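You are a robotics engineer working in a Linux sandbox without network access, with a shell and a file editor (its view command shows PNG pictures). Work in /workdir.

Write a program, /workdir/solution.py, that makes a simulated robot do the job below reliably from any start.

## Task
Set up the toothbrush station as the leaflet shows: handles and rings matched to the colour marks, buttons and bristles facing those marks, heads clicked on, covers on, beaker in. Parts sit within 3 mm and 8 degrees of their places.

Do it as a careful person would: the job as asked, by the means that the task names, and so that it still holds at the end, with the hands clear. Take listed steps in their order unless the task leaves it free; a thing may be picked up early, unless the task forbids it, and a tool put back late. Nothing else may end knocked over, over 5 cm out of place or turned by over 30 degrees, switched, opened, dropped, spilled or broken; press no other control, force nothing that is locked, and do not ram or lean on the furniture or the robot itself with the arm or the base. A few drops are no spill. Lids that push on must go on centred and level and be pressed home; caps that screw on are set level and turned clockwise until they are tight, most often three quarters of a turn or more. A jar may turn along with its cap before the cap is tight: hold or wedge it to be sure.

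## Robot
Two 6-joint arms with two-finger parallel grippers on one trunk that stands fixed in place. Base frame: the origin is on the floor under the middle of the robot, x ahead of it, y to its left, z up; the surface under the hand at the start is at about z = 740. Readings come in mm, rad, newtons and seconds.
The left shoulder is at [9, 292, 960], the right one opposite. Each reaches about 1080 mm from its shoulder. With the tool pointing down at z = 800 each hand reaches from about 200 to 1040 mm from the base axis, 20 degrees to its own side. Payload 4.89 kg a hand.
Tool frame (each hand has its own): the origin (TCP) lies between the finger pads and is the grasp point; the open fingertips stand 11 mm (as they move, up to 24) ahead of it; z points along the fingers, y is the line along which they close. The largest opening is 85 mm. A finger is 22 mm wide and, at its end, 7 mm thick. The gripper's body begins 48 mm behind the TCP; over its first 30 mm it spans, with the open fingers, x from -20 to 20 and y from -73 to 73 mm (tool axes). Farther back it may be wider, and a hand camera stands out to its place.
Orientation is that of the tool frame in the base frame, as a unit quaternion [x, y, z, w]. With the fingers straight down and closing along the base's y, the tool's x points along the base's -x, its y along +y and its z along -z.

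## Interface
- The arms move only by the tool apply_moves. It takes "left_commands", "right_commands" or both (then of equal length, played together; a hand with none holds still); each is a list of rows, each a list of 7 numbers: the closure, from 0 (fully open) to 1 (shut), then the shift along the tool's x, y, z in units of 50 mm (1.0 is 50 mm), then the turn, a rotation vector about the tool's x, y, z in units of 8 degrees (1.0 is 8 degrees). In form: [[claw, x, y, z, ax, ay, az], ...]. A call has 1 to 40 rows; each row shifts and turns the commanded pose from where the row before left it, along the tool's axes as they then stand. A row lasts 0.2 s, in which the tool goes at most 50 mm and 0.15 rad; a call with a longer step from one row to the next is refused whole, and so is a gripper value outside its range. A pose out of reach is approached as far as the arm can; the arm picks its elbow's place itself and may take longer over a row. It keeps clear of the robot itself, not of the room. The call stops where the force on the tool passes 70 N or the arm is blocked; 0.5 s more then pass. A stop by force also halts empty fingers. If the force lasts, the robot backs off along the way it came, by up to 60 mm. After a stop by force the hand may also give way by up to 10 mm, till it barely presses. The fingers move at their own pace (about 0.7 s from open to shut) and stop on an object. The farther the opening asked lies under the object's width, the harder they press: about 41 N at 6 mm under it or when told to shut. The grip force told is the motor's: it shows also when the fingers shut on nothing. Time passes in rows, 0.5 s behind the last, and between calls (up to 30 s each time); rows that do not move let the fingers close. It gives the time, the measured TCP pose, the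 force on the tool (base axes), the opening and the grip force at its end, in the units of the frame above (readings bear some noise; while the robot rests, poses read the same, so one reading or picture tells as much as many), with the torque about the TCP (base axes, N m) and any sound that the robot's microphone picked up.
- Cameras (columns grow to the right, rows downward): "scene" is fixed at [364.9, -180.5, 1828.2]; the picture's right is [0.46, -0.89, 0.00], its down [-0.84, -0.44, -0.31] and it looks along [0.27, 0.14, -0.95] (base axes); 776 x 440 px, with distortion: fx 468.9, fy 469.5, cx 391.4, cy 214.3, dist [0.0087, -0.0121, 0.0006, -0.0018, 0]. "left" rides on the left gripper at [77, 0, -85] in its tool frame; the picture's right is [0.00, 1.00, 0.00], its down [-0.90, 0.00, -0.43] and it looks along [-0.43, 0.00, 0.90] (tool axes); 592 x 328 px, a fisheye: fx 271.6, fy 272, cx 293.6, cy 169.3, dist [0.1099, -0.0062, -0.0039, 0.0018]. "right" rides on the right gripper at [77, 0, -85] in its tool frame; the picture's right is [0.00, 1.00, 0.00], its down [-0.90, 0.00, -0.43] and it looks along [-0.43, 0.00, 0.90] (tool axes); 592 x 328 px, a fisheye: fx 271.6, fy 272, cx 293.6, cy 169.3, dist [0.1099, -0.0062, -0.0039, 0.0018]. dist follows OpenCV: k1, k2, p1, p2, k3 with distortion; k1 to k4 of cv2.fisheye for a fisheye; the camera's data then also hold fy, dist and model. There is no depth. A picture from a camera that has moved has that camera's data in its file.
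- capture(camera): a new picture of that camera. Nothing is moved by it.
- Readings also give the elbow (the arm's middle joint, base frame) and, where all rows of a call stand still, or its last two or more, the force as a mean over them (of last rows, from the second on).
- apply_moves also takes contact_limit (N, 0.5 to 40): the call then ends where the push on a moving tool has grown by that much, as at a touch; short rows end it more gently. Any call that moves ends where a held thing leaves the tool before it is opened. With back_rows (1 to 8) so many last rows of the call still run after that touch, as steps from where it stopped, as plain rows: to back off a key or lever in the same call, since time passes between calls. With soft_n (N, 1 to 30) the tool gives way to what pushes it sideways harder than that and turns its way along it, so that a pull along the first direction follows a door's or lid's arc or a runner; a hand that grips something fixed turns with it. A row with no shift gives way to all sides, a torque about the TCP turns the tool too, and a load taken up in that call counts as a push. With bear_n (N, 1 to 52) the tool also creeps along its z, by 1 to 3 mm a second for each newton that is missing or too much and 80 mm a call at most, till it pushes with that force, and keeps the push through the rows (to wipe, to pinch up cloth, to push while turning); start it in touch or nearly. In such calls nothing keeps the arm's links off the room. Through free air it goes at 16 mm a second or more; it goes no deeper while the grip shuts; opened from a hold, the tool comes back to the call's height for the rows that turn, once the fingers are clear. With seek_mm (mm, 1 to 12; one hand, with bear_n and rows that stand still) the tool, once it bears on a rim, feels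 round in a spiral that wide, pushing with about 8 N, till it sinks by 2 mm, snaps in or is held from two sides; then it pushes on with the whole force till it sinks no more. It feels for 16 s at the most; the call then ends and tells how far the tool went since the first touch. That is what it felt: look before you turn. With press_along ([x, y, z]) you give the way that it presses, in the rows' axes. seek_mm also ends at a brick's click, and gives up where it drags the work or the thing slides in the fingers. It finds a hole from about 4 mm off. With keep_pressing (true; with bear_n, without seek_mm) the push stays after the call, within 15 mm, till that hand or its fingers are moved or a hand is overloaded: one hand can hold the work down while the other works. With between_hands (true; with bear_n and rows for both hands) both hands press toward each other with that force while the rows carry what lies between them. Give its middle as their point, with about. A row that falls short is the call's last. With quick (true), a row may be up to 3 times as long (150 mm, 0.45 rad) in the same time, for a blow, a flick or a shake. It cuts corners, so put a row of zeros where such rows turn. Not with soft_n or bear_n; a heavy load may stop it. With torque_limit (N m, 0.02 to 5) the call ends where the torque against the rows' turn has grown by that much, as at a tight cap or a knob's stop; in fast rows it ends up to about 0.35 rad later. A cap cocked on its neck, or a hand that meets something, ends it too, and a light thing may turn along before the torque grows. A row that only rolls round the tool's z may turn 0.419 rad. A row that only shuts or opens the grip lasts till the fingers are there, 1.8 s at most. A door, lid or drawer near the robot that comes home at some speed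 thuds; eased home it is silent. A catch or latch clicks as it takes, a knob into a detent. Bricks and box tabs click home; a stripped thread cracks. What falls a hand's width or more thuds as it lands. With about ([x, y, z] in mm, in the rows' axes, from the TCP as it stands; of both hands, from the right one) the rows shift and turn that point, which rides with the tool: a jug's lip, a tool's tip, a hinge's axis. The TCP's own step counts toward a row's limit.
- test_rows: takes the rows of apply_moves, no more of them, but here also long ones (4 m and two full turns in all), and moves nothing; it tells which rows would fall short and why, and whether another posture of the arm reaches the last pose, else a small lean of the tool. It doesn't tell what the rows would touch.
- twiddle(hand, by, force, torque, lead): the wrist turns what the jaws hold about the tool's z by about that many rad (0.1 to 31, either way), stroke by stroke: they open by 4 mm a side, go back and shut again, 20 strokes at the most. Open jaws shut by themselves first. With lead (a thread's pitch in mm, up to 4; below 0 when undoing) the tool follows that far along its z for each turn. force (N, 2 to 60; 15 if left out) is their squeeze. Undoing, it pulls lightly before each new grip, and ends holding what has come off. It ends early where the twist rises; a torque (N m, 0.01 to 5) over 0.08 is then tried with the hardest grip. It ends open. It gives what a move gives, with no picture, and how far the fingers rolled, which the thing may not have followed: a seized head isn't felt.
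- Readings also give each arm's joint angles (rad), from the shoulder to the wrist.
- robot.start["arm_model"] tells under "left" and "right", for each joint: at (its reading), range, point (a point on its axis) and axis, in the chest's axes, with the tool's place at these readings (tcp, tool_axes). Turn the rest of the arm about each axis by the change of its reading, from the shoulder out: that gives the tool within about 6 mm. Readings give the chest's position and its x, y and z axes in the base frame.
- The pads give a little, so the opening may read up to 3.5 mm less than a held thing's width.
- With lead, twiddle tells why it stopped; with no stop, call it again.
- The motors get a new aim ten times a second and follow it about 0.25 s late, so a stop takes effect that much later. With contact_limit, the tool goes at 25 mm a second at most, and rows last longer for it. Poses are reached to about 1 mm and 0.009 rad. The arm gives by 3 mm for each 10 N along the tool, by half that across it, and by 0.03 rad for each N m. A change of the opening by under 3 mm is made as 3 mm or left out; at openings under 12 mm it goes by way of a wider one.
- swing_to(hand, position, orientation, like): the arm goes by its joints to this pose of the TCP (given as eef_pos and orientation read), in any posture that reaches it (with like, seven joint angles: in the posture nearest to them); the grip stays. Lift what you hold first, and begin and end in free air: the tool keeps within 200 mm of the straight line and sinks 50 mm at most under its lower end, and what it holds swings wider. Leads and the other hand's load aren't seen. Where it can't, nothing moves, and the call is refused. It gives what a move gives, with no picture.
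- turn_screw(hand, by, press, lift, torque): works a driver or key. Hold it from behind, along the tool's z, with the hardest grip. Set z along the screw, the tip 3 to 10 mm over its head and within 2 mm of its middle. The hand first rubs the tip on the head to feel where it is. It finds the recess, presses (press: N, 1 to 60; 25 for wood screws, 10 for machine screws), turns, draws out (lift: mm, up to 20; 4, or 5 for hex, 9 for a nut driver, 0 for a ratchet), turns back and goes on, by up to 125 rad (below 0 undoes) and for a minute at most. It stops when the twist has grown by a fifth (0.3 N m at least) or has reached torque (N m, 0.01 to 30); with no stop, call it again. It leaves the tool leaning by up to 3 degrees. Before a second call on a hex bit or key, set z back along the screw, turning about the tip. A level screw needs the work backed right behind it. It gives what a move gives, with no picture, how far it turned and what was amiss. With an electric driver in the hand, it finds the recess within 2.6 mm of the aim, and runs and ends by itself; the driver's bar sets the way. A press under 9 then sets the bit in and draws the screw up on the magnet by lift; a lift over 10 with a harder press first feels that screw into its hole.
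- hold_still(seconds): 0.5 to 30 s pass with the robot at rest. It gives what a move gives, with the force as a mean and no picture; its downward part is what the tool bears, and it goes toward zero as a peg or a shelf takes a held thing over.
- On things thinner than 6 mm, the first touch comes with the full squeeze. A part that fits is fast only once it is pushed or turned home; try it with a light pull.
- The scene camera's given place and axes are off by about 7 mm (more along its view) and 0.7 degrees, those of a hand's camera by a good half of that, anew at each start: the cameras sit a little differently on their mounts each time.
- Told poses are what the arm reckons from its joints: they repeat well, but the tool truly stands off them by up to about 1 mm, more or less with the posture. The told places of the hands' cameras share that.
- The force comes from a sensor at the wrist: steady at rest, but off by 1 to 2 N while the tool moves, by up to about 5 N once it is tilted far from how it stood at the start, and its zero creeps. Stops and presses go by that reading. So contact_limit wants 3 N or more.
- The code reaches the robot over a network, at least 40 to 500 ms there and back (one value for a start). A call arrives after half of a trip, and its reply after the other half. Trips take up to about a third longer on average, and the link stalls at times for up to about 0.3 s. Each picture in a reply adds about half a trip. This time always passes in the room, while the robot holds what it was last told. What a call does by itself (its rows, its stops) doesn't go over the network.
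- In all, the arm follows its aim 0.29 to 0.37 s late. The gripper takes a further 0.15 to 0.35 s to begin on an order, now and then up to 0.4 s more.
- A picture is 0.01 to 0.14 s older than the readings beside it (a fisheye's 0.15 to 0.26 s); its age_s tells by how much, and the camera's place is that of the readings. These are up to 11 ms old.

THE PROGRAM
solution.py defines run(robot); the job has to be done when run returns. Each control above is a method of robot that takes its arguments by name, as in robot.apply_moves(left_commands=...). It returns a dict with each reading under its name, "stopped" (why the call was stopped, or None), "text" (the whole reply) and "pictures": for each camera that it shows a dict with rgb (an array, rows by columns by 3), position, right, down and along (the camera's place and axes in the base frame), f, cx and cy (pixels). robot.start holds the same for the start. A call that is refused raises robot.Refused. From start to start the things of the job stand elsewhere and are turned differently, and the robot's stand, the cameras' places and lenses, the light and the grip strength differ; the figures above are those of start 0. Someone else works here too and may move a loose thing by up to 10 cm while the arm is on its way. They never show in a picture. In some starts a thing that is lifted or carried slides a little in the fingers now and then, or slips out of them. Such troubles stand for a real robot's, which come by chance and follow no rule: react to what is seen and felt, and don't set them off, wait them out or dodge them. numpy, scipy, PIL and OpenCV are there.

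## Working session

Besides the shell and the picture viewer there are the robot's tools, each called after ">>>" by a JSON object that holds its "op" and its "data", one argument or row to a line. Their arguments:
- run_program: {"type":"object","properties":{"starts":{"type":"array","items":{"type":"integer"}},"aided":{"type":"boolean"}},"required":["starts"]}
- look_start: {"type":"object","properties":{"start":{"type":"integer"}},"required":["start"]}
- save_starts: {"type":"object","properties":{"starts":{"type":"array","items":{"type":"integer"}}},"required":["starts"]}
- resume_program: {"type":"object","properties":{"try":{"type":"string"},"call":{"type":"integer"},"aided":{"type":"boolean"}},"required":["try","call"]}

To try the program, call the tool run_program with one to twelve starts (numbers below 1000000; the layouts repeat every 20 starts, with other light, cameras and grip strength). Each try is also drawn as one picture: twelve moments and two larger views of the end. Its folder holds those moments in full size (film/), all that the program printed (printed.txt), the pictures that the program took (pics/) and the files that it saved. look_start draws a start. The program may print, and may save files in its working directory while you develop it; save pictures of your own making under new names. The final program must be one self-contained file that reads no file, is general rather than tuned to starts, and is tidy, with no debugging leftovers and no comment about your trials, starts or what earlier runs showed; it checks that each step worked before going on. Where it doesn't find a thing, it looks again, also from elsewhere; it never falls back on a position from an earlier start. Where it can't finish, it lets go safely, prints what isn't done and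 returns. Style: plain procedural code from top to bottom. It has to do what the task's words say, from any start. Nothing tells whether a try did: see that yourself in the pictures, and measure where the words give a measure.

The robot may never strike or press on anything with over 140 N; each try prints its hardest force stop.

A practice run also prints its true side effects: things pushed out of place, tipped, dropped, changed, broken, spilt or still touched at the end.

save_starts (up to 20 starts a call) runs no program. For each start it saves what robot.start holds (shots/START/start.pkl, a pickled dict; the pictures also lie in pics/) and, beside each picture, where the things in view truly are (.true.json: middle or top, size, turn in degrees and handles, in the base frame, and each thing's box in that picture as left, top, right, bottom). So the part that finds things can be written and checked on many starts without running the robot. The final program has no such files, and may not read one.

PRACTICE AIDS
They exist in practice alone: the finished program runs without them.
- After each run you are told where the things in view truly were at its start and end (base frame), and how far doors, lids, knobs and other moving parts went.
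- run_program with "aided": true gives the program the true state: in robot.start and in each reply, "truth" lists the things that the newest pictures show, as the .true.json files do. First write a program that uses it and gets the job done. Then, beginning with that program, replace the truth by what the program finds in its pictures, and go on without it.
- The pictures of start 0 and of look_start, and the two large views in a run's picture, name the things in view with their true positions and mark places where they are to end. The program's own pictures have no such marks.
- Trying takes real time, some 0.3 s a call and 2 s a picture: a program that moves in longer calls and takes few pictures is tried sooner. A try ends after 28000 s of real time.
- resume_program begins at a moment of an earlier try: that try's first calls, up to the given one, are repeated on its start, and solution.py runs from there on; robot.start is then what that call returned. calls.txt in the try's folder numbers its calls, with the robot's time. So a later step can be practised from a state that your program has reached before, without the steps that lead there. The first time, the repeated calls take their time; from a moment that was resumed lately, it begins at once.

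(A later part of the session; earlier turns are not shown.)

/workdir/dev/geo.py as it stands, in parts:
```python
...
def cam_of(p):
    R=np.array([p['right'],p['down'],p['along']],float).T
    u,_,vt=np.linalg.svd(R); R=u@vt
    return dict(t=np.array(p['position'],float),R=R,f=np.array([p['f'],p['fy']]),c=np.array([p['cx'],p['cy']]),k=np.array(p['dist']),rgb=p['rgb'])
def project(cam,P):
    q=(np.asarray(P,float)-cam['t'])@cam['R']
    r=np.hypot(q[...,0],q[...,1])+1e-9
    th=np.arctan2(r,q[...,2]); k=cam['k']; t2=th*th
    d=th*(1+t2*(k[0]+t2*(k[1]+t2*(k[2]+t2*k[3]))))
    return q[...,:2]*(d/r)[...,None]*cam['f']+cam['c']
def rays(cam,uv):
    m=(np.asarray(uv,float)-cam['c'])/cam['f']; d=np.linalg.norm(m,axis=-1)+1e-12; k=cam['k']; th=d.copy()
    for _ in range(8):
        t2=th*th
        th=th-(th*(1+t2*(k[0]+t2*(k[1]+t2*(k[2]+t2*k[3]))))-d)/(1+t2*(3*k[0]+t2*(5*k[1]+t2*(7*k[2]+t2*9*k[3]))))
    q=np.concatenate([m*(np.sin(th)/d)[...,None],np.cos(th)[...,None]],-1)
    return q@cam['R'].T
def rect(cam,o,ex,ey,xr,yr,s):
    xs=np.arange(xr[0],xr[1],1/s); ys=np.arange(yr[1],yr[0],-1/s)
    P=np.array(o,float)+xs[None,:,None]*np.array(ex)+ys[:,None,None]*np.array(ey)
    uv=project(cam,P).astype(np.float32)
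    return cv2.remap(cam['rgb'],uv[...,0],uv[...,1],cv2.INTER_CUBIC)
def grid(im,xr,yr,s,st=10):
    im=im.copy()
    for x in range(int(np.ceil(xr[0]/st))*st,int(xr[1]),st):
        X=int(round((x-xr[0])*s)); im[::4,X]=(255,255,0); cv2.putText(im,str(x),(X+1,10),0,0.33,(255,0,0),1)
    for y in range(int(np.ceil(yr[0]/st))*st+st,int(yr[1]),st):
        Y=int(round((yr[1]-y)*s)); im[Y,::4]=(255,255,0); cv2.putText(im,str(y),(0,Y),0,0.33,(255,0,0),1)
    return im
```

```bash
cd /workdir; cat runs/005_start0/out.txt
```

```text
move [-0.2  0.5  0.2] [ 0.34 -0.11  0.  ] [0.6, -0.6, -0.4] 1.8 85.1
   cam [ 75.9   1.5 -84.8] [-19.74 -20.31  88.34]
hold [-0.2  0.4  0.3] [0.   0.11 0.  ] [0.8, -0.4, 0.0] 2.9 85.1
   cam [ 75.9   0.7 -85.4] [-19.85 -19.97  88.43]
hold [-0.2  0.4  0.3] [0.   0.11 0.  ] [0.7, -0.3, 0.2] 4.6 85.1
   cam [ 75.9   0.7 -85.4] [-19.84 -19.97  88.43]
zero [-0.2  0.4  0.3] [0.   0.11 0.  ] [0.8, -0.3, 0.0] 5.6 85.1
   cam [ 75.9   0.7 -85.4] [-19.84 -19.97  88.43]
zero [-0.2  0.4  0.3] [0.   0.11 0.  ] [0.5, -0.2, 0.1] 6.9 85.1
corr [-0.2  0.4  0.3] [0.   0.11 0.  ] [0.7, -0.2, -0.1] 8.2 85.1
   cam [ 75.9   0.7 -85.4] [-19.84 -19.97  88.43]
corr [ 0.2 -0.5 -0.7] [0.   0.11 0.  ] [0.2, -0.1, -0.1] 9.6 85.1
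   cam [ 75.3   0.  -84.4] [-19.83 -19.95  88.45]
corr [ 0.1 -0.6  0.3] [-0.34 -0.34  0.  ] [0.0, 0.0, -0.4] 10.9 85.1
   cam [ 76.2  -0.5 -84.8] [-20.38 -20.12  88.42]
x+.3 [-0.5  0.1  0.4] [-0.34 -0.34  0.  ] [-0.1, -0.4, -0.3] 12.3 85.1
x+.3 [-0.5  0.1  0.4] [-0.34 -0.34  0.  ] [0.0, -0.5, -0.4] 13.5 85.1
x+.3 [-1.3 -0.1  0.2] [-0.34 -0.34  0.  ] [0.3, 0.0, 0.0] 14.8 85.1
move [0.3 0.2 0.2] [ 0.21  0.35 -0.16] [0.1, 0.3, -0.1] 16.9 85.1
   cam [ 74.72  -0.56 -85.4 ] [-19.49 -19.84  88.26]
hold [0.2 0.3 0.4] [ 0.37  0.3  -0.05] [0.2, -0.1, -0.4] 18.0 85.1
   cam [ 74.88   0.09 -85.9 ] [-19.43 -19.96  88.34]
hold [0.2 0.3 0.4] [ 0.37  0.3  -0.05] [-0.1, 0.3, -0.1] 19.7 85.1
   cam [ 7.495e+01  3.000e-02 -8.590e+01] [-19.43 -19.96  88.34]
zero [0.2 0.3 0.4] [ 0.37  0.3  -0.05] [0.1, 0.2, -0.1] 20.6 85.1
   cam [ 7.495e+01  3.000e-02 -8.590e+01] [-19.43 -19.95  88.34]
zero [0.2 0.3 0.4] [ 0.37  0.3  -0.05] [0.1, 0.1, -0.1] 22.0 85.1
corr [0.3 0.2 0.4] [-0.2   0.16 -0.05] [-0.3, 0.1, 0.0] 23.2 85.1
   cam [ 74.9   -0.97 -85.3 ] [-19.95 -19.74  88.43]
corr [-0.9 -0.3 -0.6] [ 0.04 -0.36 -0.05] [0.1, -0.3, -0.1] 24.6 85.1
   cam [ 77.03  -0.15 -83.7 ] [-20.16 -20.26  88.32]
corr [ 0.7 -0.5  0.2] [-0.2   0.16 -0.05] [0.4, 0.1, 0.0] 25.9 85.1
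   cam [ 75.47  -1.84 -85.5 ] [-19.94 -19.74  88.42]
x+.3 [ 0.7 -0.5  0.3] [-0.2   0.16 -0.05] [0.1, 0.0, 0.0] 27.3 85.1
x+.3 [ 0.7 -0.5  0.3] [-0.2   0.16 -0.05] [0.2, 0.0, -0.2] 28.5 85.1
x+.3 [ 0.7 -0.5  0.2] [-0.2   0.16 -0.05] [0.2, 0.0, 0.2] 29.8 85.1
move [ 0.6  0.2 -0.1] [ 0.04 -0.1   0.13] [0.3, -0.4, 0.4] 32.7 85.1
   cam [ 75.72   1.95 -84.43] [-19.96 -20.25  88.51]
hold [0.7 0.3 0. ] [ 0.04 -0.1   0.13] [0.1, 0.0, 0.1] 33.9 85.1
   cam [ 75.72   1.95 -84.43] [-19.97 -20.25  88.46]
hold [ 0.7  0.3 -0.1] [ 0.04 -0.1   0.13] [0.1, -0.1, -0.2] 35.5 85.1
   cam [ 75.8    1.9  -84.45] [-19.96 -20.25  88.46]
zero [ 0.7  0.3 -0.1] [ 0.04 -0.1   0.13] [0.1, -0.2, -0.1] 36.5 85.1
   cam [ 75.72   1.95 -84.43] [-19.97 -20.24  88.46]
zero [ 0.7  0.3 -0.1] [ 0.04 -0.1   0.13] [0.0, 0.1, -0.1] 37.9 85.1
corr [-0.4 -0.2 -0.1] [ 0.04 -0.1   0.13] [0.6, 0.0, 0.1] 39.1 85.1
   cam [ 76.35   1.24 -84.44] [-19.97 -20.26  88.44]
corr [ 0.6  0.1 -0.2] [ 0.04 -0.1   0.13] [0.0, 0.0, 0.0] 40.5 85.1
   cam [ 75.83   1.98 -84.55] [-19.97 -20.24  88.46]
corr [-0.1 -0.2  0. ] [-0.36  0.35 -0.31] [0.0, -0.2, 0.0] 41.8 85.1
   cam [ 75.6   -0.25 -85.12] [-19.99 -19.54  88.16]
x+.3 [-0.9  0.7 -0.1] [-0.25  0.32 -0.32] [0.1, 0.0, 0.0] 43.3 85.1
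x+.3 [-0.8  0.6 -0.1] [-0.25  0.32 -0.32] [0.0, -0.1, -0.4] 44.5 85.1
x+.3 [-0.8  0.6 -0.1] [-0.36  0.35 -0.31] [-0.1, 0.0, -0.4] 45.8 85.1
0.2 68.4 0.0 47.1
0.4 51.3 0.1 48.4
0.5 42.2 0.2 49.8
0.6 33.8 0.0 51.1
0.7 25.1 0.1 52.3
0.8 17.1 0.1 53.6
0.9 8.4 0.0 55.0
1.0 0.0 28.8 56.3
0.5 42.9 0.0 57.9
{'stopped': None, 'text': 'right hand would fall short: row 1 (row 1: joint 6 at its end (1 is at the shoulder); short by 1.0 mm and 2.077 rad; another posture of the arm reaches the last pose)', 'right hand would fall short': 'row 1 (row 1: joint 6 at its end (1 is at the shoulder); short by 1.0 mm and 2.077 rad; another posture of the arm reaches the last pose)', 'pictures': {}}
{'stopped': None, 'text': 'right hand would fall short: row 1 (row 1: joint 3 at its end (1 is at the shoulder); short by 960.0 mm and 0.0 rad; no clear posture reaches the last pose from here)', 'right hand would fall short': 'row 1 (row 1: joint 3 at its end (1 is at the shoulder); short by 960.0 mm and 0.0 rad; no clear posture reaches the last pose from here)', 'pictures': {}}
{'stopped': None, 'text': 'every row is in reach', 'every row is in reach': '', 'pictures': {}}
```

```bash
cd /workdir; cat > tmp/a.py <<'E'
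import sys,glob,json; sys.path.insert(0,'dev')
from geo import *
fs=sorted(glob.glob('runs/005_start0/pics/*_right.png'))[1:22]
def load(f):
    p=json.load(open(f[:-4]+'.json')); p['rgb']=cv2.imread(f)[...,::-1].copy(); return cam_of(p)
cams=[load(f) for f in fs]
for g in range(3):
    cs=cams[g*7:g*7+7]; ref=cs[3]
    g0=cv2.cvtColor(ref['rgb'],cv2.COLOR_RGB2GRAY)
    m=np.zeros_like(g0); m[10:200,20:570]=255
    pts=cv2.goodFeaturesToTrack(g0,60,0.05,8,mask=m)
    d=rays(ref,pts[:,0]); P=ref['t']+d*((770-ref['t'][2])/d[:,2])[:,None]
    for c in cs:
        g1=cv2.cvtColor(c['rgb'],cv2.COLOR_RGB2GRAY)
        q,st,_=cv2.calcOpticalFlowPyrLK(g0,g1,pts,None,winSize=(15,15))
        print(g,'seen shift',np.round(np.median(q[:,0]-pts[:,0],0),2),'told shift',np.round(np.median(project(c,P)-pts[:,0],0),2))
E
python3 tmp/a.py
```

```text
0 seen shift [ 2.1 -0.4] told shift [ 0.85 -0.6 ]
0 seen shift [-0.01 -0.06] told shift [ 0.   -0.02]
0 seen shift [ 0.03 -0.01] told shift [0.03 0.  ]
0 seen shift [0. 0.] told shift [-0.  0.]
0 seen shift [ 0.02 -0.08] told shift [0.01 0.  ]
0 seen shift [ 1.1  -0.18] told shift [ 0.98 -0.21]
0 seen shift [ 0.09 -1.56] told shift [ 0.13 -1.68]
1 seen shift [-0.99  0.15] told shift [-0.03  0.27]
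1 seen shift [ 0.04 -0.01] told shift [-0.02 -0.05]
1 seen shift [-0.04 -0.03] told shift [0.01 0.  ]
1 seen shift [0. 0.] told shift [-0.  0.]
1 seen shift [-1.62 -0.92] told shift [-1.44 -1.18]
1 seen shift [-0.94 -1.22] told shift [-0.77 -1.05]
1 seen shift [-1.22 -0.43] told shift [-0.98 -0.79]
2 seen shift [0.09 0.19] told shift [ 0.05 -0.  ]
2 seen shift [ 0.07 -0.03] told shift [ 0.   -0.01]
2 seen shift [-0.    0.03] told shift [0.05 0.08]
2 seen shift [0. 0.] told shift [-0.  0.]
2 seen shift [0.65 0.48] told shift [0.59 0.57]
2 seen shift [0.05 0.04] told shift [-0.06  0.09]
2 seen shift [-1.13  2.17] told shift [-0.86  2.25]
```

```bash
cd /workdir; cat > dev/lib1.py <<'E'
import numpy as np, cv2, pickle, time
from scipy.spatial.transform import Rotation as Rot
TABLE=740.
S = {}
FLIP=np.diag([-1.,1.,-1.])
def unit(v): return v/np.linalg.norm(v)
def rz(a): return Rot.from_euler('z',a,degrees=True).as_matrix()
def wrap(a): return (a+180)%360-180
def note(r):
    S['last'] = r
    return r
def pose(h):
    r = S['last']
    return np.array(r[h+'_eef_pos'], float), Rot.from_quat(r[h+'_orientation']).as_matrix()
def down(yaw=0.0, pitch=0.0):
    return rz(yaw) @ Rot.from_euler('y', -pitch, degrees=True).as_matrix() @ FLIP
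def azimuth(h,p):
    s=1 if h=='left' else -1
    d=p[:2]-[60,420*s]
    return np.degrees(np.arctan2(d[1],d[0])+s*np.arcsin(min(1,134/np.linalg.norm(d))))
def swing_twist(h,p,R):
    z=-R[:,2]; ax=np.cross([0,0,1.],z); n=np.linalg.norm(ax)
    sw=ax/max(n,1e-9)*np.arctan2(n,z[2])
    T=Rot.from_rotvec(-sw).as_matrix()@R@FLIP
    az=azimuth(h,p)
    return sw, az+wrap(np.degrees(np.arctan2(T[1,0],T[0,0]))-az)
def rows_to(h,p0,R0,p1,R1,claw,step=45.):
    s0,t0=swing_twist(h,p0,R0); s1,t1=swing_twist(h,p1,R1)
    n=int(max(1,np.ceil(np.linalg.norm(p1-p0)/step),np.ceil(np.hypot(np.linalg.norm(s1-s0),np.radians(t1-t0))/0.13)))
    rows=[]; p,R=p0,R0
    for i in range(1,n+1):
        a=i/n; q=p0+a*(p1-p0); Q=Rot.from_rotvec(s0+a*(s1-s0)).as_matrix()@rz(t0+a*(t1-t0))@FLIP
        rows.append([float(v) for v in (claw,*(R.T@(q-p)/50),*(Rot.from_matrix(R.T@Q).as_rotvec(degrees=True)/8))])
        p,R=q,Q
    return rows
CLAW={'left':0.,'right':0.}
def claw_of(w): return float(np.clip(1-w/85,0,1))
def play(robot,h,rows,**kw):
    while rows:
        r = note(robot.apply_moves(**{h+'_commands': rows[:40]}, **kw))
        rows = rows[40:]
        if r['stopped']: break
    return r
def go(robot,h,*ways,w=None,step=45.,rest=3,**kw):
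    if w is not None: CLAW[h]=claw_of(w)
    p0,R0=pose(h); rows=[]
    for p,R in ways:
        p=np.array(p,float); rows+=rows_to(h,p0,R0,p,R,CLAW[h],step); p0,R0=p,R
    r=play(robot,h,rows+[[CLAW[h],0,0,0,0,0,0]]*rest,**kw)
    if r['stopped'] and not kw: print('stopped',r['stopped'])
    return r
def grip(robot,h,w):
    CLAW[h]=claw_of(w)
    return play(robot,h,[[CLAW[h],0,0,0,0,0,0]])
CAM = np.array([77., 0, -85]); ALONG = np.array([-0.43, 0, 0.903])
def look(target, dist, yaw, pitch):
    R = down(yaw, pitch)
    return np.array(target, float) - R @ ALONG * dist - R @ CAM, R
LOG=[]
def shot(robot,h,tag=''):
    c=robot.capture(camera=h)
    LOG.append(dict(hand=h,tag=tag,tool=pose(h),pic=c['pictures'][h],truth=c.get('truth'),width=S['last'][h+'_gripper_width']))
    return c
def save_log(): pickle.dump(LOG,open('log.pkl','wb'))
E
cat dev/lib1.py > solution.py; cat >> solution.py <<'E'
def run(robot):
    note(robot.start)
    B=np.array([552,-123,774.])
    go(robot,'right',([480,-520,1080],down(0)))
    for h,park in (('left',[480,520,1080]),('right',[480,-520,1080])):
        for yaw,pitch,dist in [(0,0,330),(60,-20,280),(120,0,290),(-60,0,290),(-120,-10,300),(53,25,300),(-30,20,310)]:
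            p,R=look(B,dist,yaw,pitch); p[2]=max(p[2],940)
            go(robot,h,(p,R)); shot(robot,h,'base')
        if h=='left':
            go(robot,h,([600,380,1000],down(0)))
            for tgt,d,yaw,pitch,zm in [([695,406,870],170,59,0,915),([695,406,870],140,-31,-25,915),([695,406,850],200,-31,20,915),([695,406,830],180,-31,45,870),([695,406,830],240,-31,0,950),([695,406,830],240,-121,0,950),([695,406,830],180,-121,45,870),([695,406,830],240,-121,0,950)]:
                p,R=look(tgt,d,yaw,pitch); p[2]=max(p[2],zm)
                go(robot,h,(p,R)); shot(robot,h,'handle')
            go(robot,h,([560,449,950],down(0)))
            for d,pitch in [(150,0),(170,35),(150,-20)]:
                go(robot,h,look([606,449,745],d,-40,pitch)); shot(robot,h,'ring')
            go(robot,h,([560,449,950],down(0)))
        else:
            go(robot,h,([600,-390,950],down(0)))
            for tgt,d,yaw,pitch in [([638,-361,810],150,0,0),([638,-361,810],140,0,-25),([638,-361,800],150,-44,35),([638,-361,800],170,46,35),([642,-307,800],150,21,35),([642,-307,810],140,21,-25)]:
                p,R=look(tgt,d,yaw,pitch); p[2]=max(p[2],845)
                go(robot,h,(p,R)); shot(robot,h,'head')
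            go(robot,h,([700,-390,950],down(0)))
            for tgt,d,yaw,pitch in [([729,-421,810],170,0,0),([729,-421,800],170,70,35),([751,-258,800],200,0,0),([751,-258,790],200,0,35)]:
                p,R=look(tgt,d,yaw,pitch); p[2]=max(p[2],860)
                go(robot,h,(p,R)); shot(robot,h,'cover')
            go(robot,h,([700,-390,950],down(0)))
        go(robot,h,(park,down(0)))
    save_log()
E
```

```text
(no output)
```

>>> {"op": "run_program", "data": {
  "starts": [0],
  "aided": true
}}

```text
start 0: the program ran to its end; ended at 143 s after 79 calls; force stops 0; side effects: none; picture: runs/006_start0/film.png
truly, at the start (base frame, mm): charging base middle [552.0, -123.0, 757.0], turned -37.0 degrees; green brush handle middle [609.0, 42.0, 814.0], turned 41.0 degrees; green ring middle [526.0, 142.0, 744.0], turned -73.0 degrees; clear brush cover middle [760.0, -373.0, 782.0], turned -142.0 degrees; orange brush handle middle [695.0, 406.0, 814.0], turned -121.0 degrees; orange ring middle [606.0, 449.0, 744.0], turned 129.0 degrees; clear brush cover middle [729.0, -421.0, 782.0], turned -94.0 degrees; purple brush handle middle [538.0, 92.0, 814.0], turned -80.0 degrees; purple ring middle [666.0, 52.0, 744.0], turned -85.0 degrees; clear brush cover middle [750.0, -154.0, 782.0], turned -67.0 degrees; pink brush handle middle [842.0, -69.0, 814.0], turned -14.0 degrees; pink ring middle [767.0, 167.0, 744.0], turned 62.0 degrees; clear brush cover middle [823.0, -432.0, 782.0], turned 92.0 degrees; teal rinse beaker middle [751.0, -258.0, 781.0], turned 98.0 degrees; brush head middle [642.0, -307.0, 783.0], turned -69.0 degrees; brush head middle [638.0, -361.0, 783.0], turned -134.0 degrees
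truly, at the end (base frame, mm): charging base middle [552.0, -123.0, 757.0], turned -37.0 degrees; green brush handle middle [609.0, 42.0, 814.0], turned 41.0 degrees; green ring middle [526.0, 142.0, 744.0], turned -73.0 degrees; clear brush cover middle [760.0, -373.0, 782.0], turned -142.0 degrees; orange brush handle middle [695.0, 406.0, 814.0], turned -121.0 degrees; orange ring middle [606.0, 449.0, 744.0], turned 129.0 degrees; clear brush cover middle [729.0, -421.0, 782.0], turned -94.0 degrees; purple brush handle middle [538.0, 92.0, 814.0], turned -80.0 degrees; purple ring middle [666.0, 52.0, 744.0], turned -85.0 degrees; clear brush cover middle [750.0, -154.0, 782.0], turned -67.0 degrees; pink brush handle middle [842.0, -69.0, 814.0], turned -14.0 degrees; pink ring middle [767.0, 167.0, 744.0], turned 62.0 degrees; clear brush cover middle [823.0, -432.0, 782.0], turned 92.0 degrees; teal rinse beaker middle [751.0, -258.0, 781.0], turned 98.0 degrees; brush head middle [642.0, -307.0, 783.0], turned -69.0 degrees; brush head middle [638.0, -361.0, 783.0], turned -134.0 degrees
```

```bash
cd /workdir; cat >> dev/geo.py <<'E'
from scipy.optimize import least_squares
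def rz(a): return Rot.from_euler('z',a,degrees=True).as_matrix()
def corr(cam,c):
    d=dict(cam); d['t']=cam['t']+cam['R']@c[:3]; d['R']=cam['R']@Rot.from_rotvec(c[3:6],degrees=True).as_matrix()
    if len(c)>6: d['f']=cam['f']*(1+c[6]/100); 
    if len(c)>7: d['c']=cam['c']+c[7:9]
    return d
FEAT=dict(green=(-.5,1,-.5),orange=(1,0,-1),purple=(.5,-1,.5),pink=(1,-1,0),white=(.6,.4,0),dark=(-.3,-.4,-.3),teal=(-1,1,0))
def edges(cam,uv,n,feat,reach,gamma=1):
    s=np.arange(-reach-2,reach+2.01,0.5)
    q=(uv[:,None]+n[:,None]*s[None,:,None]).astype(np.float32)
    img=cam['rgb'].astype(np.float32)
    if gamma!=1: img=255*(img/255)**gamma
    pr=(cv2.remap(img,q[...,0],q[...,1],cv2.INTER_LINEAR,borderMode=cv2.BORDER_REPLICATE)*feat[:,None]).sum(-1)
    g=pr[:,:-2]-pr[:,2:]; sg=s[1:-1]
    k=np.argmax(g*np.exp(-.5*(sg/reach)**2),1); pk=g[np.arange(len(g)),k]
    w=np.clip(g-0.4*pk[:,None],0,None)*(np.abs(sg-sg[k][:,None])<=2.5)
    off=(w*sg).sum(1)/(w.sum(1)+1e-6)
    h,wd=cam['rgb'].shape[:2]
    ok=(pk>6)&(uv[:,0]>3)&(uv[:,0]<wd-4)&(uv[:,1]>3)&(uv[:,1]<h-4)
    return off,ok,pk
E
cat > tmp/cal.py <<'E'
import sys; sys.path.insert(0,'dev')
from geo import *
np.set_printoptions(precision=2,suppress=True,linewidth=200)
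log=pickle.load(open('runs/006_start0/log.pkl','rb'))
def rectangle(cx,cy,a,b,feat,name):
    out=[]
    for k,(nx,ny) in enumerate([(1,0),(-1,0),(0,1),(0,-1)]):
        L=b if nx else a
        for u in np.arange(-L+2.5,L-2.4,2.5 if L<30 else 6):
            out.append(((cx+nx*a+(0 if nx else u),cy+ny*b+(u if nx else 0),0),(nx,ny,0),FEAT[feat],name+'+-+-'[k]+'xxyy'[k]))
    return out
M=[]
for x,c in zip([-115,-60,-5,50],['green','orange','purple','pink']):
    M+=rectangle(x,-31,17,8,c,c); M+=rectangle(x,0,16.2,14.2,'dark','sock')
M+=rectangle(0,0,150,45,'white','out')
for a in np.radians(np.arange(0,360,10)): M.append(((110+26.3*np.cos(a),26.3*np.sin(a),0),(np.cos(a),np.sin(a),0),FEAT['dark'],'circ%d'%(((np.degrees(a)+45)%360)//90)))
P,N,F=[np.array([m[i] for m in M],float) for i in range(3)]; G=np.array([m[3] for m in M])
res={}
for h in ('left','right'):
  for gamma,ni in ((1,0),(2.2,0),(2.2,1),(2.2,3)):
    cams=[cam_of(l['pic']) for l in log if l['hand']==h and l['tag']=='base']
    x=np.r_[552,-123,774,-37,np.zeros(6+ni)]
    for reach in (10,8,5,3,3):
        obs=[]
        for c in cams:
            cc=corr(c,x[4:]); W=P@rz(x[3]).T+x[:3]; Wn=N@rz(x[3]).T
            uv=project(cc,W); t=project(cc,W+np.cross([0,0,1],Wn)*.1)-uv; nn=project(cc,W+Wn*.1)-uv
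            n=np.c_[t[:,1],-t[:,0]]; n/=np.linalg.norm(n,axis=1)[:,None]; n*=np.sign((n*nn).sum(1))[:,None]
            off,ok,pk=edges(cc,uv,n,F,reach,gamma)
            facing=((cc['t']-W)*Wn).sum(1)>0
            isout=np.char.startswith(G,'out'); hole=np.char.startswith(G,'sock')|np.char.startswith(G,'circ')
            ok&=~(isout&facing)&~(hole&~facing)
            obs.append((ok,uv+n*off[:,None],n,(nn*n).sum(1)*10,~hole))
        def f(x,al=False):
            W=P@rz(x[3]).T+x[:3]
            return np.concatenate([((project(corr(c,x[4:]),W)-q)*n).sum(1)[ok&(use|al)] for c,(ok,q,n,_,use) in zip(cams,obs)])
        r=least_squares(f,x,loss='cauchy',f_scale=reach/8); x=r.x
    print(h,gamma,x,'mad',np.median(np.abs(r.fun)).round(3))
    if gamma==2.2 and ni==0: res[h]=x[4:]
    if ni==0:
        e=-f(x,True)/np.concatenate([o[3][o[0]] for o in obs]); g=np.concatenate([G[o[0]] for o in obs])
        print('   ',' '.join(f'{k}:{np.median(e[g==k]):.2f}' for k in sorted(set(g))))
pickle.dump(res,open('tmp/cal0.pkl','wb'))
E
python3 tmp/cal.py
```

```text
left 1 [ 551.75 -122.77  774.17  -37.12    4.37    1.88    5.85    0.03    0.26   -0.47] mad 0.269
    circ0:0.15 circ1:-0.55 circ2:-0.15 circ3:0.16 green+x:-1.15 green+y:-0.35 green-x:-0.58 green-y:-0.73 orange+x:-0.30 orange+y:-0.33 orange-x:-0.09 orange-y:-0.68 out+x:0.14 out+y:-0.08 out-x:0.14 out-y:-0.02 pink+x:0.02 pink+y:-0.20 pink-x:-0.98 pink-y:-0.53 purple+x:-0.59 purple+y:-0.36 purple-x:-0.84 purple-y:-0.68 sock+x:0.15 sock+y:-0.03 sock-x:-0.01 sock-y:0.04
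left 2.2 [ 551.65 -122.82  773.77  -37.09    4.19    1.36    5.71   -0.04    0.29   -0.52] mad 0.307
    circ0:0.41 circ1:-0.31 circ2:-0.27 circ3:0.17 green+x:-0.33 green+y:0.70 green-x:0.64 green-y:0.29 orange+x:0.20 orange+y:0.45 orange-x:0.37 orange-y:0.02 out+x:0.15 out+y:-0.38 out-x:0.01 out-y:-0.24 pink+x:0.48 pink+y:0.09 pink-x:-0.95 pink-y:-0.35 purple+x:0.79 purple+y:0.92 purple-x:0.40 purple-y:0.53 sock+x:0.41 sock+y:0.20 sock-x:0.24 sock-y:0.40
left 2.2 [ 551.65 -122.81  773.75  -37.09    4.25    1.22    4.61   -0.07    0.28   -0.52    0.37] mad 0.308
left 2.2 [ 551.64 -122.81  773.76  -37.1     4.37    1.03    5.11    0.18    0.37   -0.51    0.23    0.55   -1.35] mad 0.305
right 1 [ 552.75 -123.13  773.97  -37.5    -2.21    3.78   -2.58   -0.59    0.02    0.37] mad 0.297
    circ0:-0.19 circ1:-0.68 circ2:-0.00 circ3:0.11 green+x:-1.18 green+y:-0.39 green-x:-0.85 green-y:-0.81 orange+x:-0.40 orange+y:-0.30 orange-x:-0.38 orange-y:-0.77 out+x:0.08 out+y:-0.00 out-x:0.04 out-y:0.07 pink+x:-0.16 pink+y:-0.36 pink-x:-0.78 pink-y:-0.58 purple+x:-0.58 purple+y:-0.39 purple-x:-0.87 purple-y:-0.82 sock+x:0.01 sock+y:-0.16 sock-x:-0.19 sock-y:-0.01
right 2.2 [ 552.67 -123.1   774.31  -37.5    -2.27    3.59   -3.68   -0.63    0.03    0.32] mad 0.279
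    circ0:0.53 circ1:-0.40 circ2:-0.04 circ3:0.36 green+x:-0.37 green+y:0.49 green-x:0.29 green-y:0.37 orange+x:0.24 orange+y:0.20 orange-x:0.44 orange-y:-0.10 out+x:0.01 out+y:-0.40 out-x:0.04 out-y:-0.15 pink+x:0.25 pink+y:-0.11 pink-x:-0.76 pink-y:-0.31 purple+x:0.73 purple+y:0.71 purple-x:0.39 purple-y:0.51 sock+x:0.33 sock+y:0.17 sock-x:0.25 sock-y:0.48
right 2.2 [ 552.67 -123.1   774.33  -37.51   -2.29    3.71   -2.76   -0.61    0.03    0.33   -0.3 ] mad 0.278
right 2.2 [ 552.68 -123.1   774.34  -37.48   -2.53    3.52   -1.78   -0.35   -0.09    0.31   -0.58   -0.78   -1.4 ] mad 0.281
```

```bash
cd /workdir; sed -i 's/if gamma==2.2 and ni==0: res/if gamma==1 and ni==0: res/; s/for gamma,ni in .*/for gamma,ni in ((1,0),(1,3)):/; s/rectangle(x,-31,17,8,c,c)/rectangle(x,-30.8,16.5,7.5,c,c)/; s/FEAT\[feat\],name/dict(green=(-1,0,0),orange=(0,-.3,-.7),purple=(-.2,-.8,0),pink=(0,-1,0)).get(feat,FEAT[feat]),name/' tmp/cal.py; python3 tmp/cal.py; cat > tmp/a.py <<'E'
import sys; sys.path.insert(0,'dev')
from geo import *
log=pickle.load(open('runs/006_start0/log.pkl','rb')); cal=pickle.load(open('tmp/cal0.pkl','rb'))
def C(tag,i):
    l=[l for l in log if l['tag']==tag][i]; return corr(cam_of(l['pic']),cal[l['hand']])
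def side(c,xy,xr,zr,s,fwd=0):
    d=np.r_[np.array(xy)-c['t'][:2],0]; d/=np.linalg.norm(d); ex=np.cross(d,[0,0,1])
    return grid(rect(c,np.r_[xy,740]-d*fwd,ex,[0,0,1],xr,zr,s),xr,zr,s)
def top(c,xy,z,yaw,r,s):
    return grid(rect(c,[*xy,740+z],rz(yaw)[:,0],rz(yaw)[:,1],(-r,r),(-r,r),s),(-r,r),(-r,r),s,5)
H=(695,406)
a=[side(C('handle',3),H,(-22,22),(-10,156),6),side(C('handle',3),H,(-22,22),(-10,156),6,13),side(C('handle',6),H,(-22,22),(-10,156),6),
   side(C('head',2),(638,-361),(-16,16),(0,83),12),side(C('head',3),(638,-361),(-16,16),(0,83),12)]
cv2.imwrite('tmp/m.png',np.hstack(a)[...,::-1])
b=[top(C('handle',0),H,120,-121,20,10),top(C('handle',1),H,120,-121,20,10),top(C('ring',0),(606,449),9,0,20,10),top(C('ring',2),(606,449),9,0,20,10)]
c=[top(C('head',0),(638,-361),71,-134,20,10),top(C('head',1),(638,-361),71,-134,20,10),top(C('head',5),(642,-307),71,-69,20,10),top(C('cover',0),(729,-421),84,0,20,10)]
d=[side(C('ring',1),(606,449),(-20,20),(-15,25),10),side(C('cover',1),(729,-421),(-50,50),(-10,90),4),side(C('cover',3),(751,-258),(-50,50),(-10,90),4),top(C('cover',2),(751,-258),82,0,40,5)]
cv2.imwrite('tmp/m2.png',np.vstack([np.hstack(b),np.hstack(c),np.hstack(d)])[...,::-1])
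E
python3 tmp/a.py
```

```text
left 1 [ 551.69 -122.83  774.34  -37.16    4.4     1.38    5.98   -0.05    0.26   -0.44] mad 0.141
    circ0:0.13 circ1:-0.35 circ2:-0.01 circ3:0.14 green+x:-0.11 green+y:0.04 green-x:0.03 green-y:0.06 orange+x:0.26 orange+y:0.04 orange-x:0.39 orange-y:0.02 out+x:0.04 out+y:-0.16 out-x:0.00 out-y:-0.17 pink+x:0.91 pink+y:0.21 pink-x:-0.12 pink-y:0.09 purple+x:-0.04 purple+y:0.06 purple-x:-0.10 purple-y:0.04 sock+x:0.28 sock+y:0.13 sock-x:0.14 sock-y:0.06
left 1 [ 551.69 -122.82  774.35  -37.14    4.27    1.07    7.01    0.37    0.22   -0.46   -0.29   -0.29   -2.25] mad 0.146
right 1 [ 552.73 -123.17  774.48  -37.45   -2.7     3.32   -2.83   -0.67    0.11    0.32] mad 0.155
    circ0:-0.13 circ1:-0.52 circ2:0.11 circ3:0.10 green+x:-0.12 green+y:-0.05 green-x:-0.15 green-y:0.01 orange+x:0.18 orange+y:-0.01 orange-x:0.25 orange-y:-0.07 out+x:0.00 out+y:-0.07 out-x:0.01 out-y:-0.04 pink+x:0.67 pink+y:0.02 pink-x:0.06 pink-y:0.07 purple+x:-0.16 purple+y:-0.11 purple-x:-0.04 purple-y:-0.07 sock+x:0.18 sock+y:-0.02 sock-x:0.02 sock-y:0.04
right 1 [ 552.74 -123.17  774.45  -37.39   -3.21    2.65   -0.84    0.08   -0.11    0.27   -0.52   -1.52   -4.13] mad 0.153
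```

View /workdir/tmp/m.png

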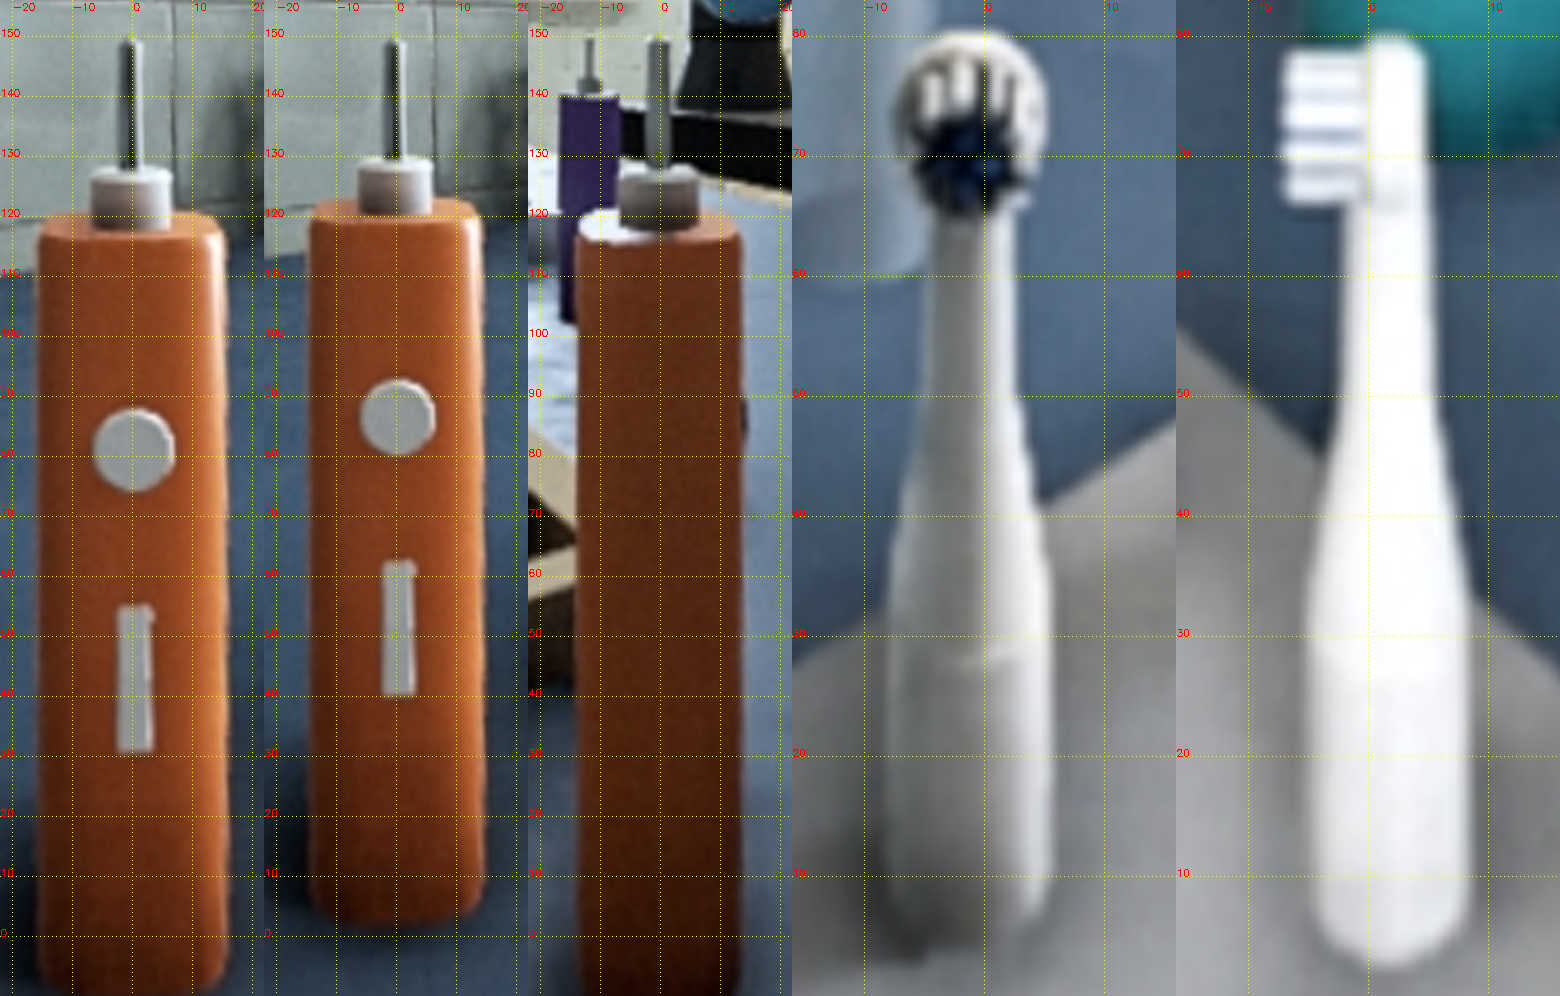

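View /workdir/tmp/m2.png

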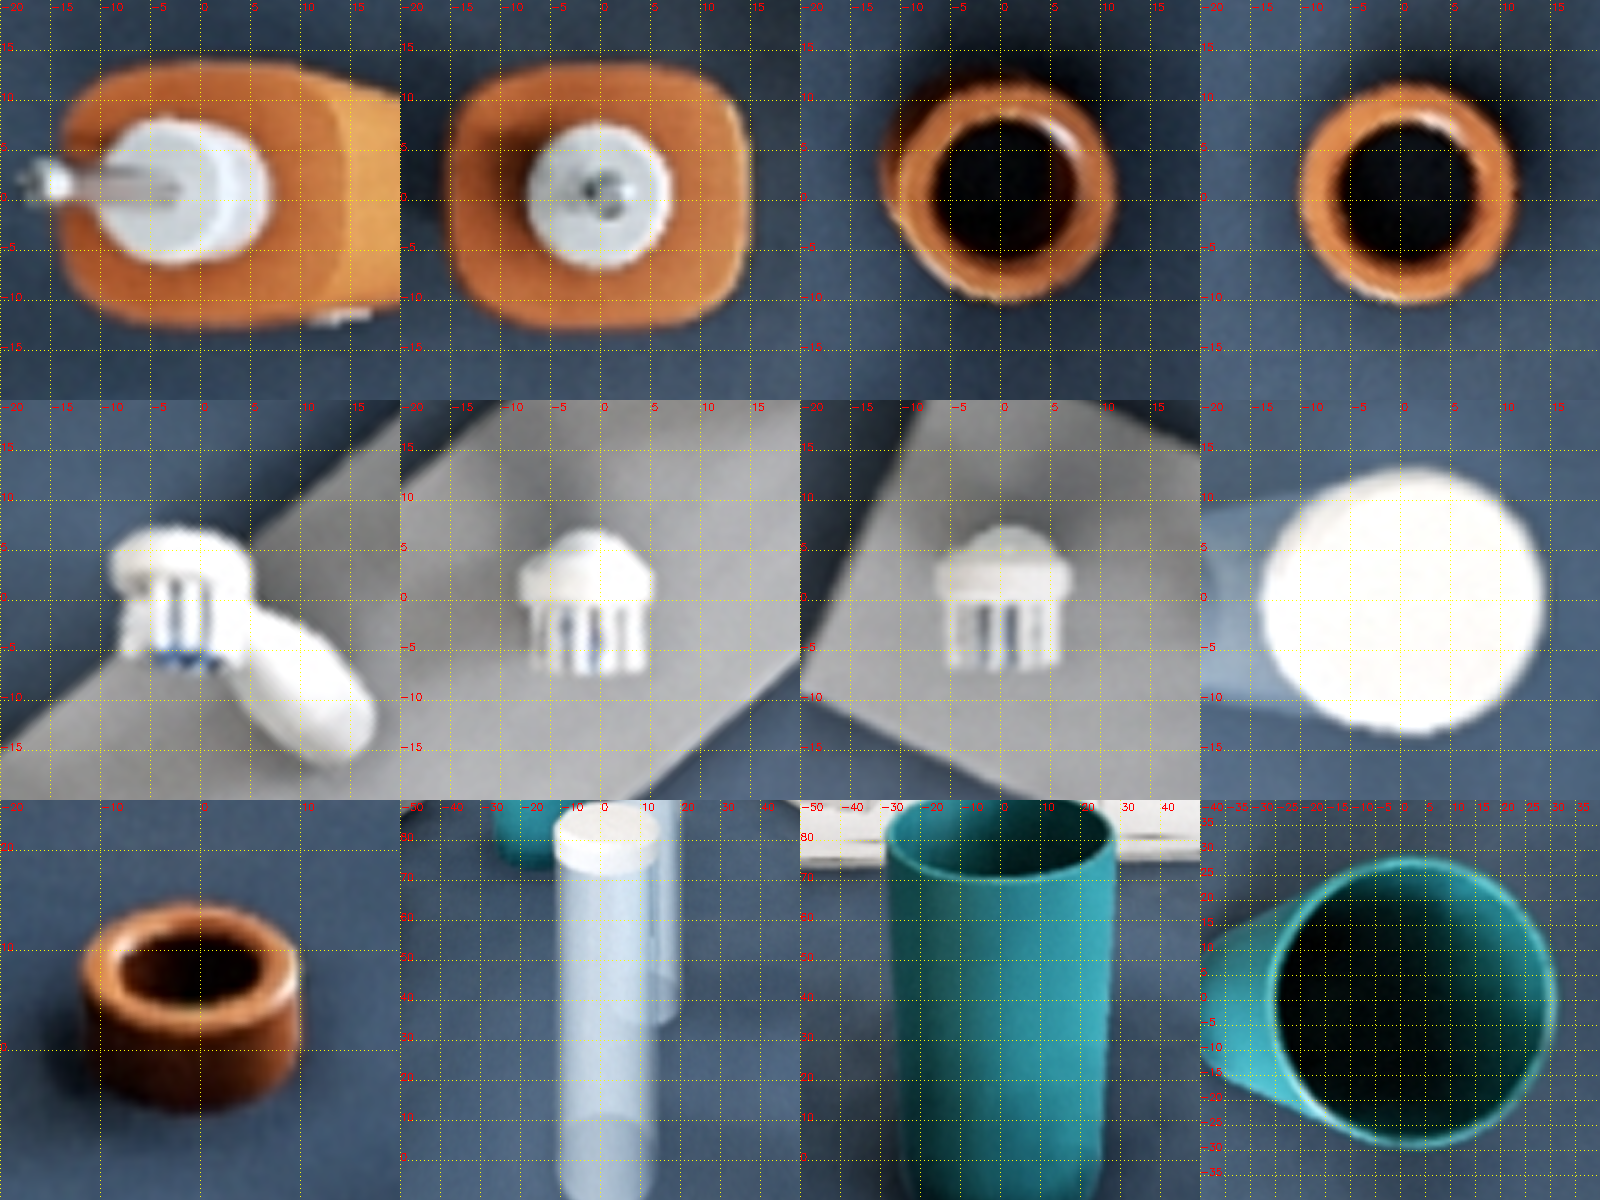

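```bash
cd /workdir; cat >> dev/lib1.py <<'E'
OUT=[]
def P(*a):
    OUT.append(' '.join(str(np.round(x,1)) if isinstance(x,(np.ndarray,float)) else str(x) for x in a)); open('out.txt','w').write('\n'.join(OUT)+'\n')
def st(tag,h):
    r=S['last']; P(tag,'p',pose(h)[0],'F',r[h+'_ft_force'],'M',r[h+'_moment'],'w',r[h+'_gripper_width'],r[h+'_gripper_force'],'stop:',r['stopped'],{k:v for k,v in r.items() if not k.startswith(('left','right','chest','truth','text','pictures','clock','stopped'))})
def tr(c,name,near=None):
    L=[t for t in c['truth'] if name in t['name']]
    if near is not None: L=sorted(L,key=lambda t:np.linalg.norm(np.array(t['centre'][:2])-near[:2]))[:1]
    for t in L: P('   truth',t['name'],t['centre'],t['yaw'],t['tilt'],t['foot_top_z'])
def tip(w): return 11+57.15*(np.sqrt(1-((w/2-5.4)/57.15)**2)-0.76)
E
cat dev/lib1.py > solution.py; cat >> solution.py <<'E'
def run(robot):
    note(robot.start)
    B=np.array([552.2,-123,0]); by=-37.3
    go(robot,'right',([480,-520,1080],down(0)))
    h='left'
    for name,xy,yaw,sx,off in [('green',(609,42),41,-115,0),('purple',(538,92),-80,-5,1.5),('orange',(695,406),-121,-60,0),('pink',(842,-69),-14,50,3)]:
        R=down(yaw+(8 if name=='orange' else 0))
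        go(robot,h,([*xy,1030],R),w=46); go(robot,h,([*xy,860],R)); st(name+' at',h)
        grip(robot,h,18); st('grip',h); tr(shot(robot,h),name+' brush')
        go(robot,h,([*xy,1030],R)); st('lift',h); tr(shot(robot,h),name+' brush')
        s=B+rz(by)@[sx+off,off*.5,0]; R=down(by)
        go(robot,h,([*s[:2],1030],R),([*s[:2],900],R)); st('over',h); tr(shot(robot,h),name+' brush')
        go(robot,h,([*s[:2],858],R),step=5,rest=0,contact_limit=8); st('in',h)
        if pose(h)[0][2]>880:
            play(robot,h,[[CLAW[h],0,0,0,0,0,0]]*3,bear_n=12,seek_mm=5); st('seek',h); P(S['last']['text'][-300:])
        tr(shot(robot,h),name+' brush')
        grip(robot,h,42); st('open',h)
        go(robot,h,([*s[:2],1030],R)); c=shot(robot,h); tr(c,name+' brush'); tr(c,'base'); P('want',s)
    save_log()
E
```

```text
(no output)
```

>>> {"op": "run_program", "data": {
  "starts": [0],
  "aided": true
}}

```text
start 0: the program ran to its end; ended at 95 s after 55 calls; force stops 0; side effects: none; picture: runs/007_start0/film.png
truly, at the start (base frame, mm): charging base middle [552.0, -123.0, 757.0], turned -37.0 degrees; green brush handle middle [609.0, 42.0, 814.0], turned 41.0 degrees; green ring middle [526.0, 142.0, 744.0], turned -73.0 degrees; clear brush cover middle [760.0, -373.0, 782.0], turned -142.0 degrees; orange brush handle middle [695.0, 406.0, 814.0], turned -121.0 degrees; orange ring middle [606.0, 449.0, 744.0], turned 129.0 degrees; clear brush cover middle [729.0, -421.0, 782.0], turned -94.0 degrees; purple brush handle middle [538.0, 92.0, 814.0], turned -80.0 degrees; purple ring middle [666.0, 52.0, 744.0], turned -85.0 degrees; clear brush cover middle [750.0, -154.0, 782.0], turned -67.0 degrees; pink brush handle middle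 [842.0, -69.0, 814.0], turned -14.0 degrees; pink ring middle [767.0, 167.0, 744.0], turned 62.0 degrees; clear brush cover middle [823.0, -432.0, 782.0], turned 92.0 degrees; teal rinse beaker middle [751.0, -258.0, 781.0], turned 98.0 degrees; brush head middle [642.0, -307.0, 783.0], turned -69.0 degrees; brush head middle [638.0, -361.0, 783.0], turned -134.0 degrees
truly, at the end (base frame, mm): charging base middle [552.0, -123.0, 757.0], turned -37.0 degrees; green brush handle middle [453.0, -51.0, 832.0], turned -37.0 degrees; green ring middle [526.0, 142.0, 744.0], turned -73.0 degrees; clear brush cover middle [760.0, -373.0, 782.0], turned -142.0 degrees; orange brush handle middle [555.0, -125.0, 813.0], turned -47.0 degrees; orange ring middle [606.0, 449.0, 744.0], turned 129.0 degrees; clear brush cover middle [729.0, -421.0, 782.0], turned -94.0 degrees; purple brush handle middle [512.0, -92.0, 815.0], turned -29.0 degrees; purple ring middle [666.0, 52.0, 744.0], turned -85.0 degrees; clear brush cover middle [750.0, -154.0, 782.0], turned -67.0 degrees; pink brush handle middle [842.0, -69.0, 814.0], turned -14.0 degrees; pink ring middle [767.0, 167.0, 744.0], turned 62.0 degrees; clear brush cover middle [823.0, -432.0, 782.0], turned 92.0 degrees; teal rinse beaker middle [751.0, -258.0, 781.0], turned 98.0 degrees; brush head middle [642.0, -307.0, 783.0], turned -69.0 degrees; brush head middle [638.0, -361.0, 783.0], turned -134.0 degrees
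```

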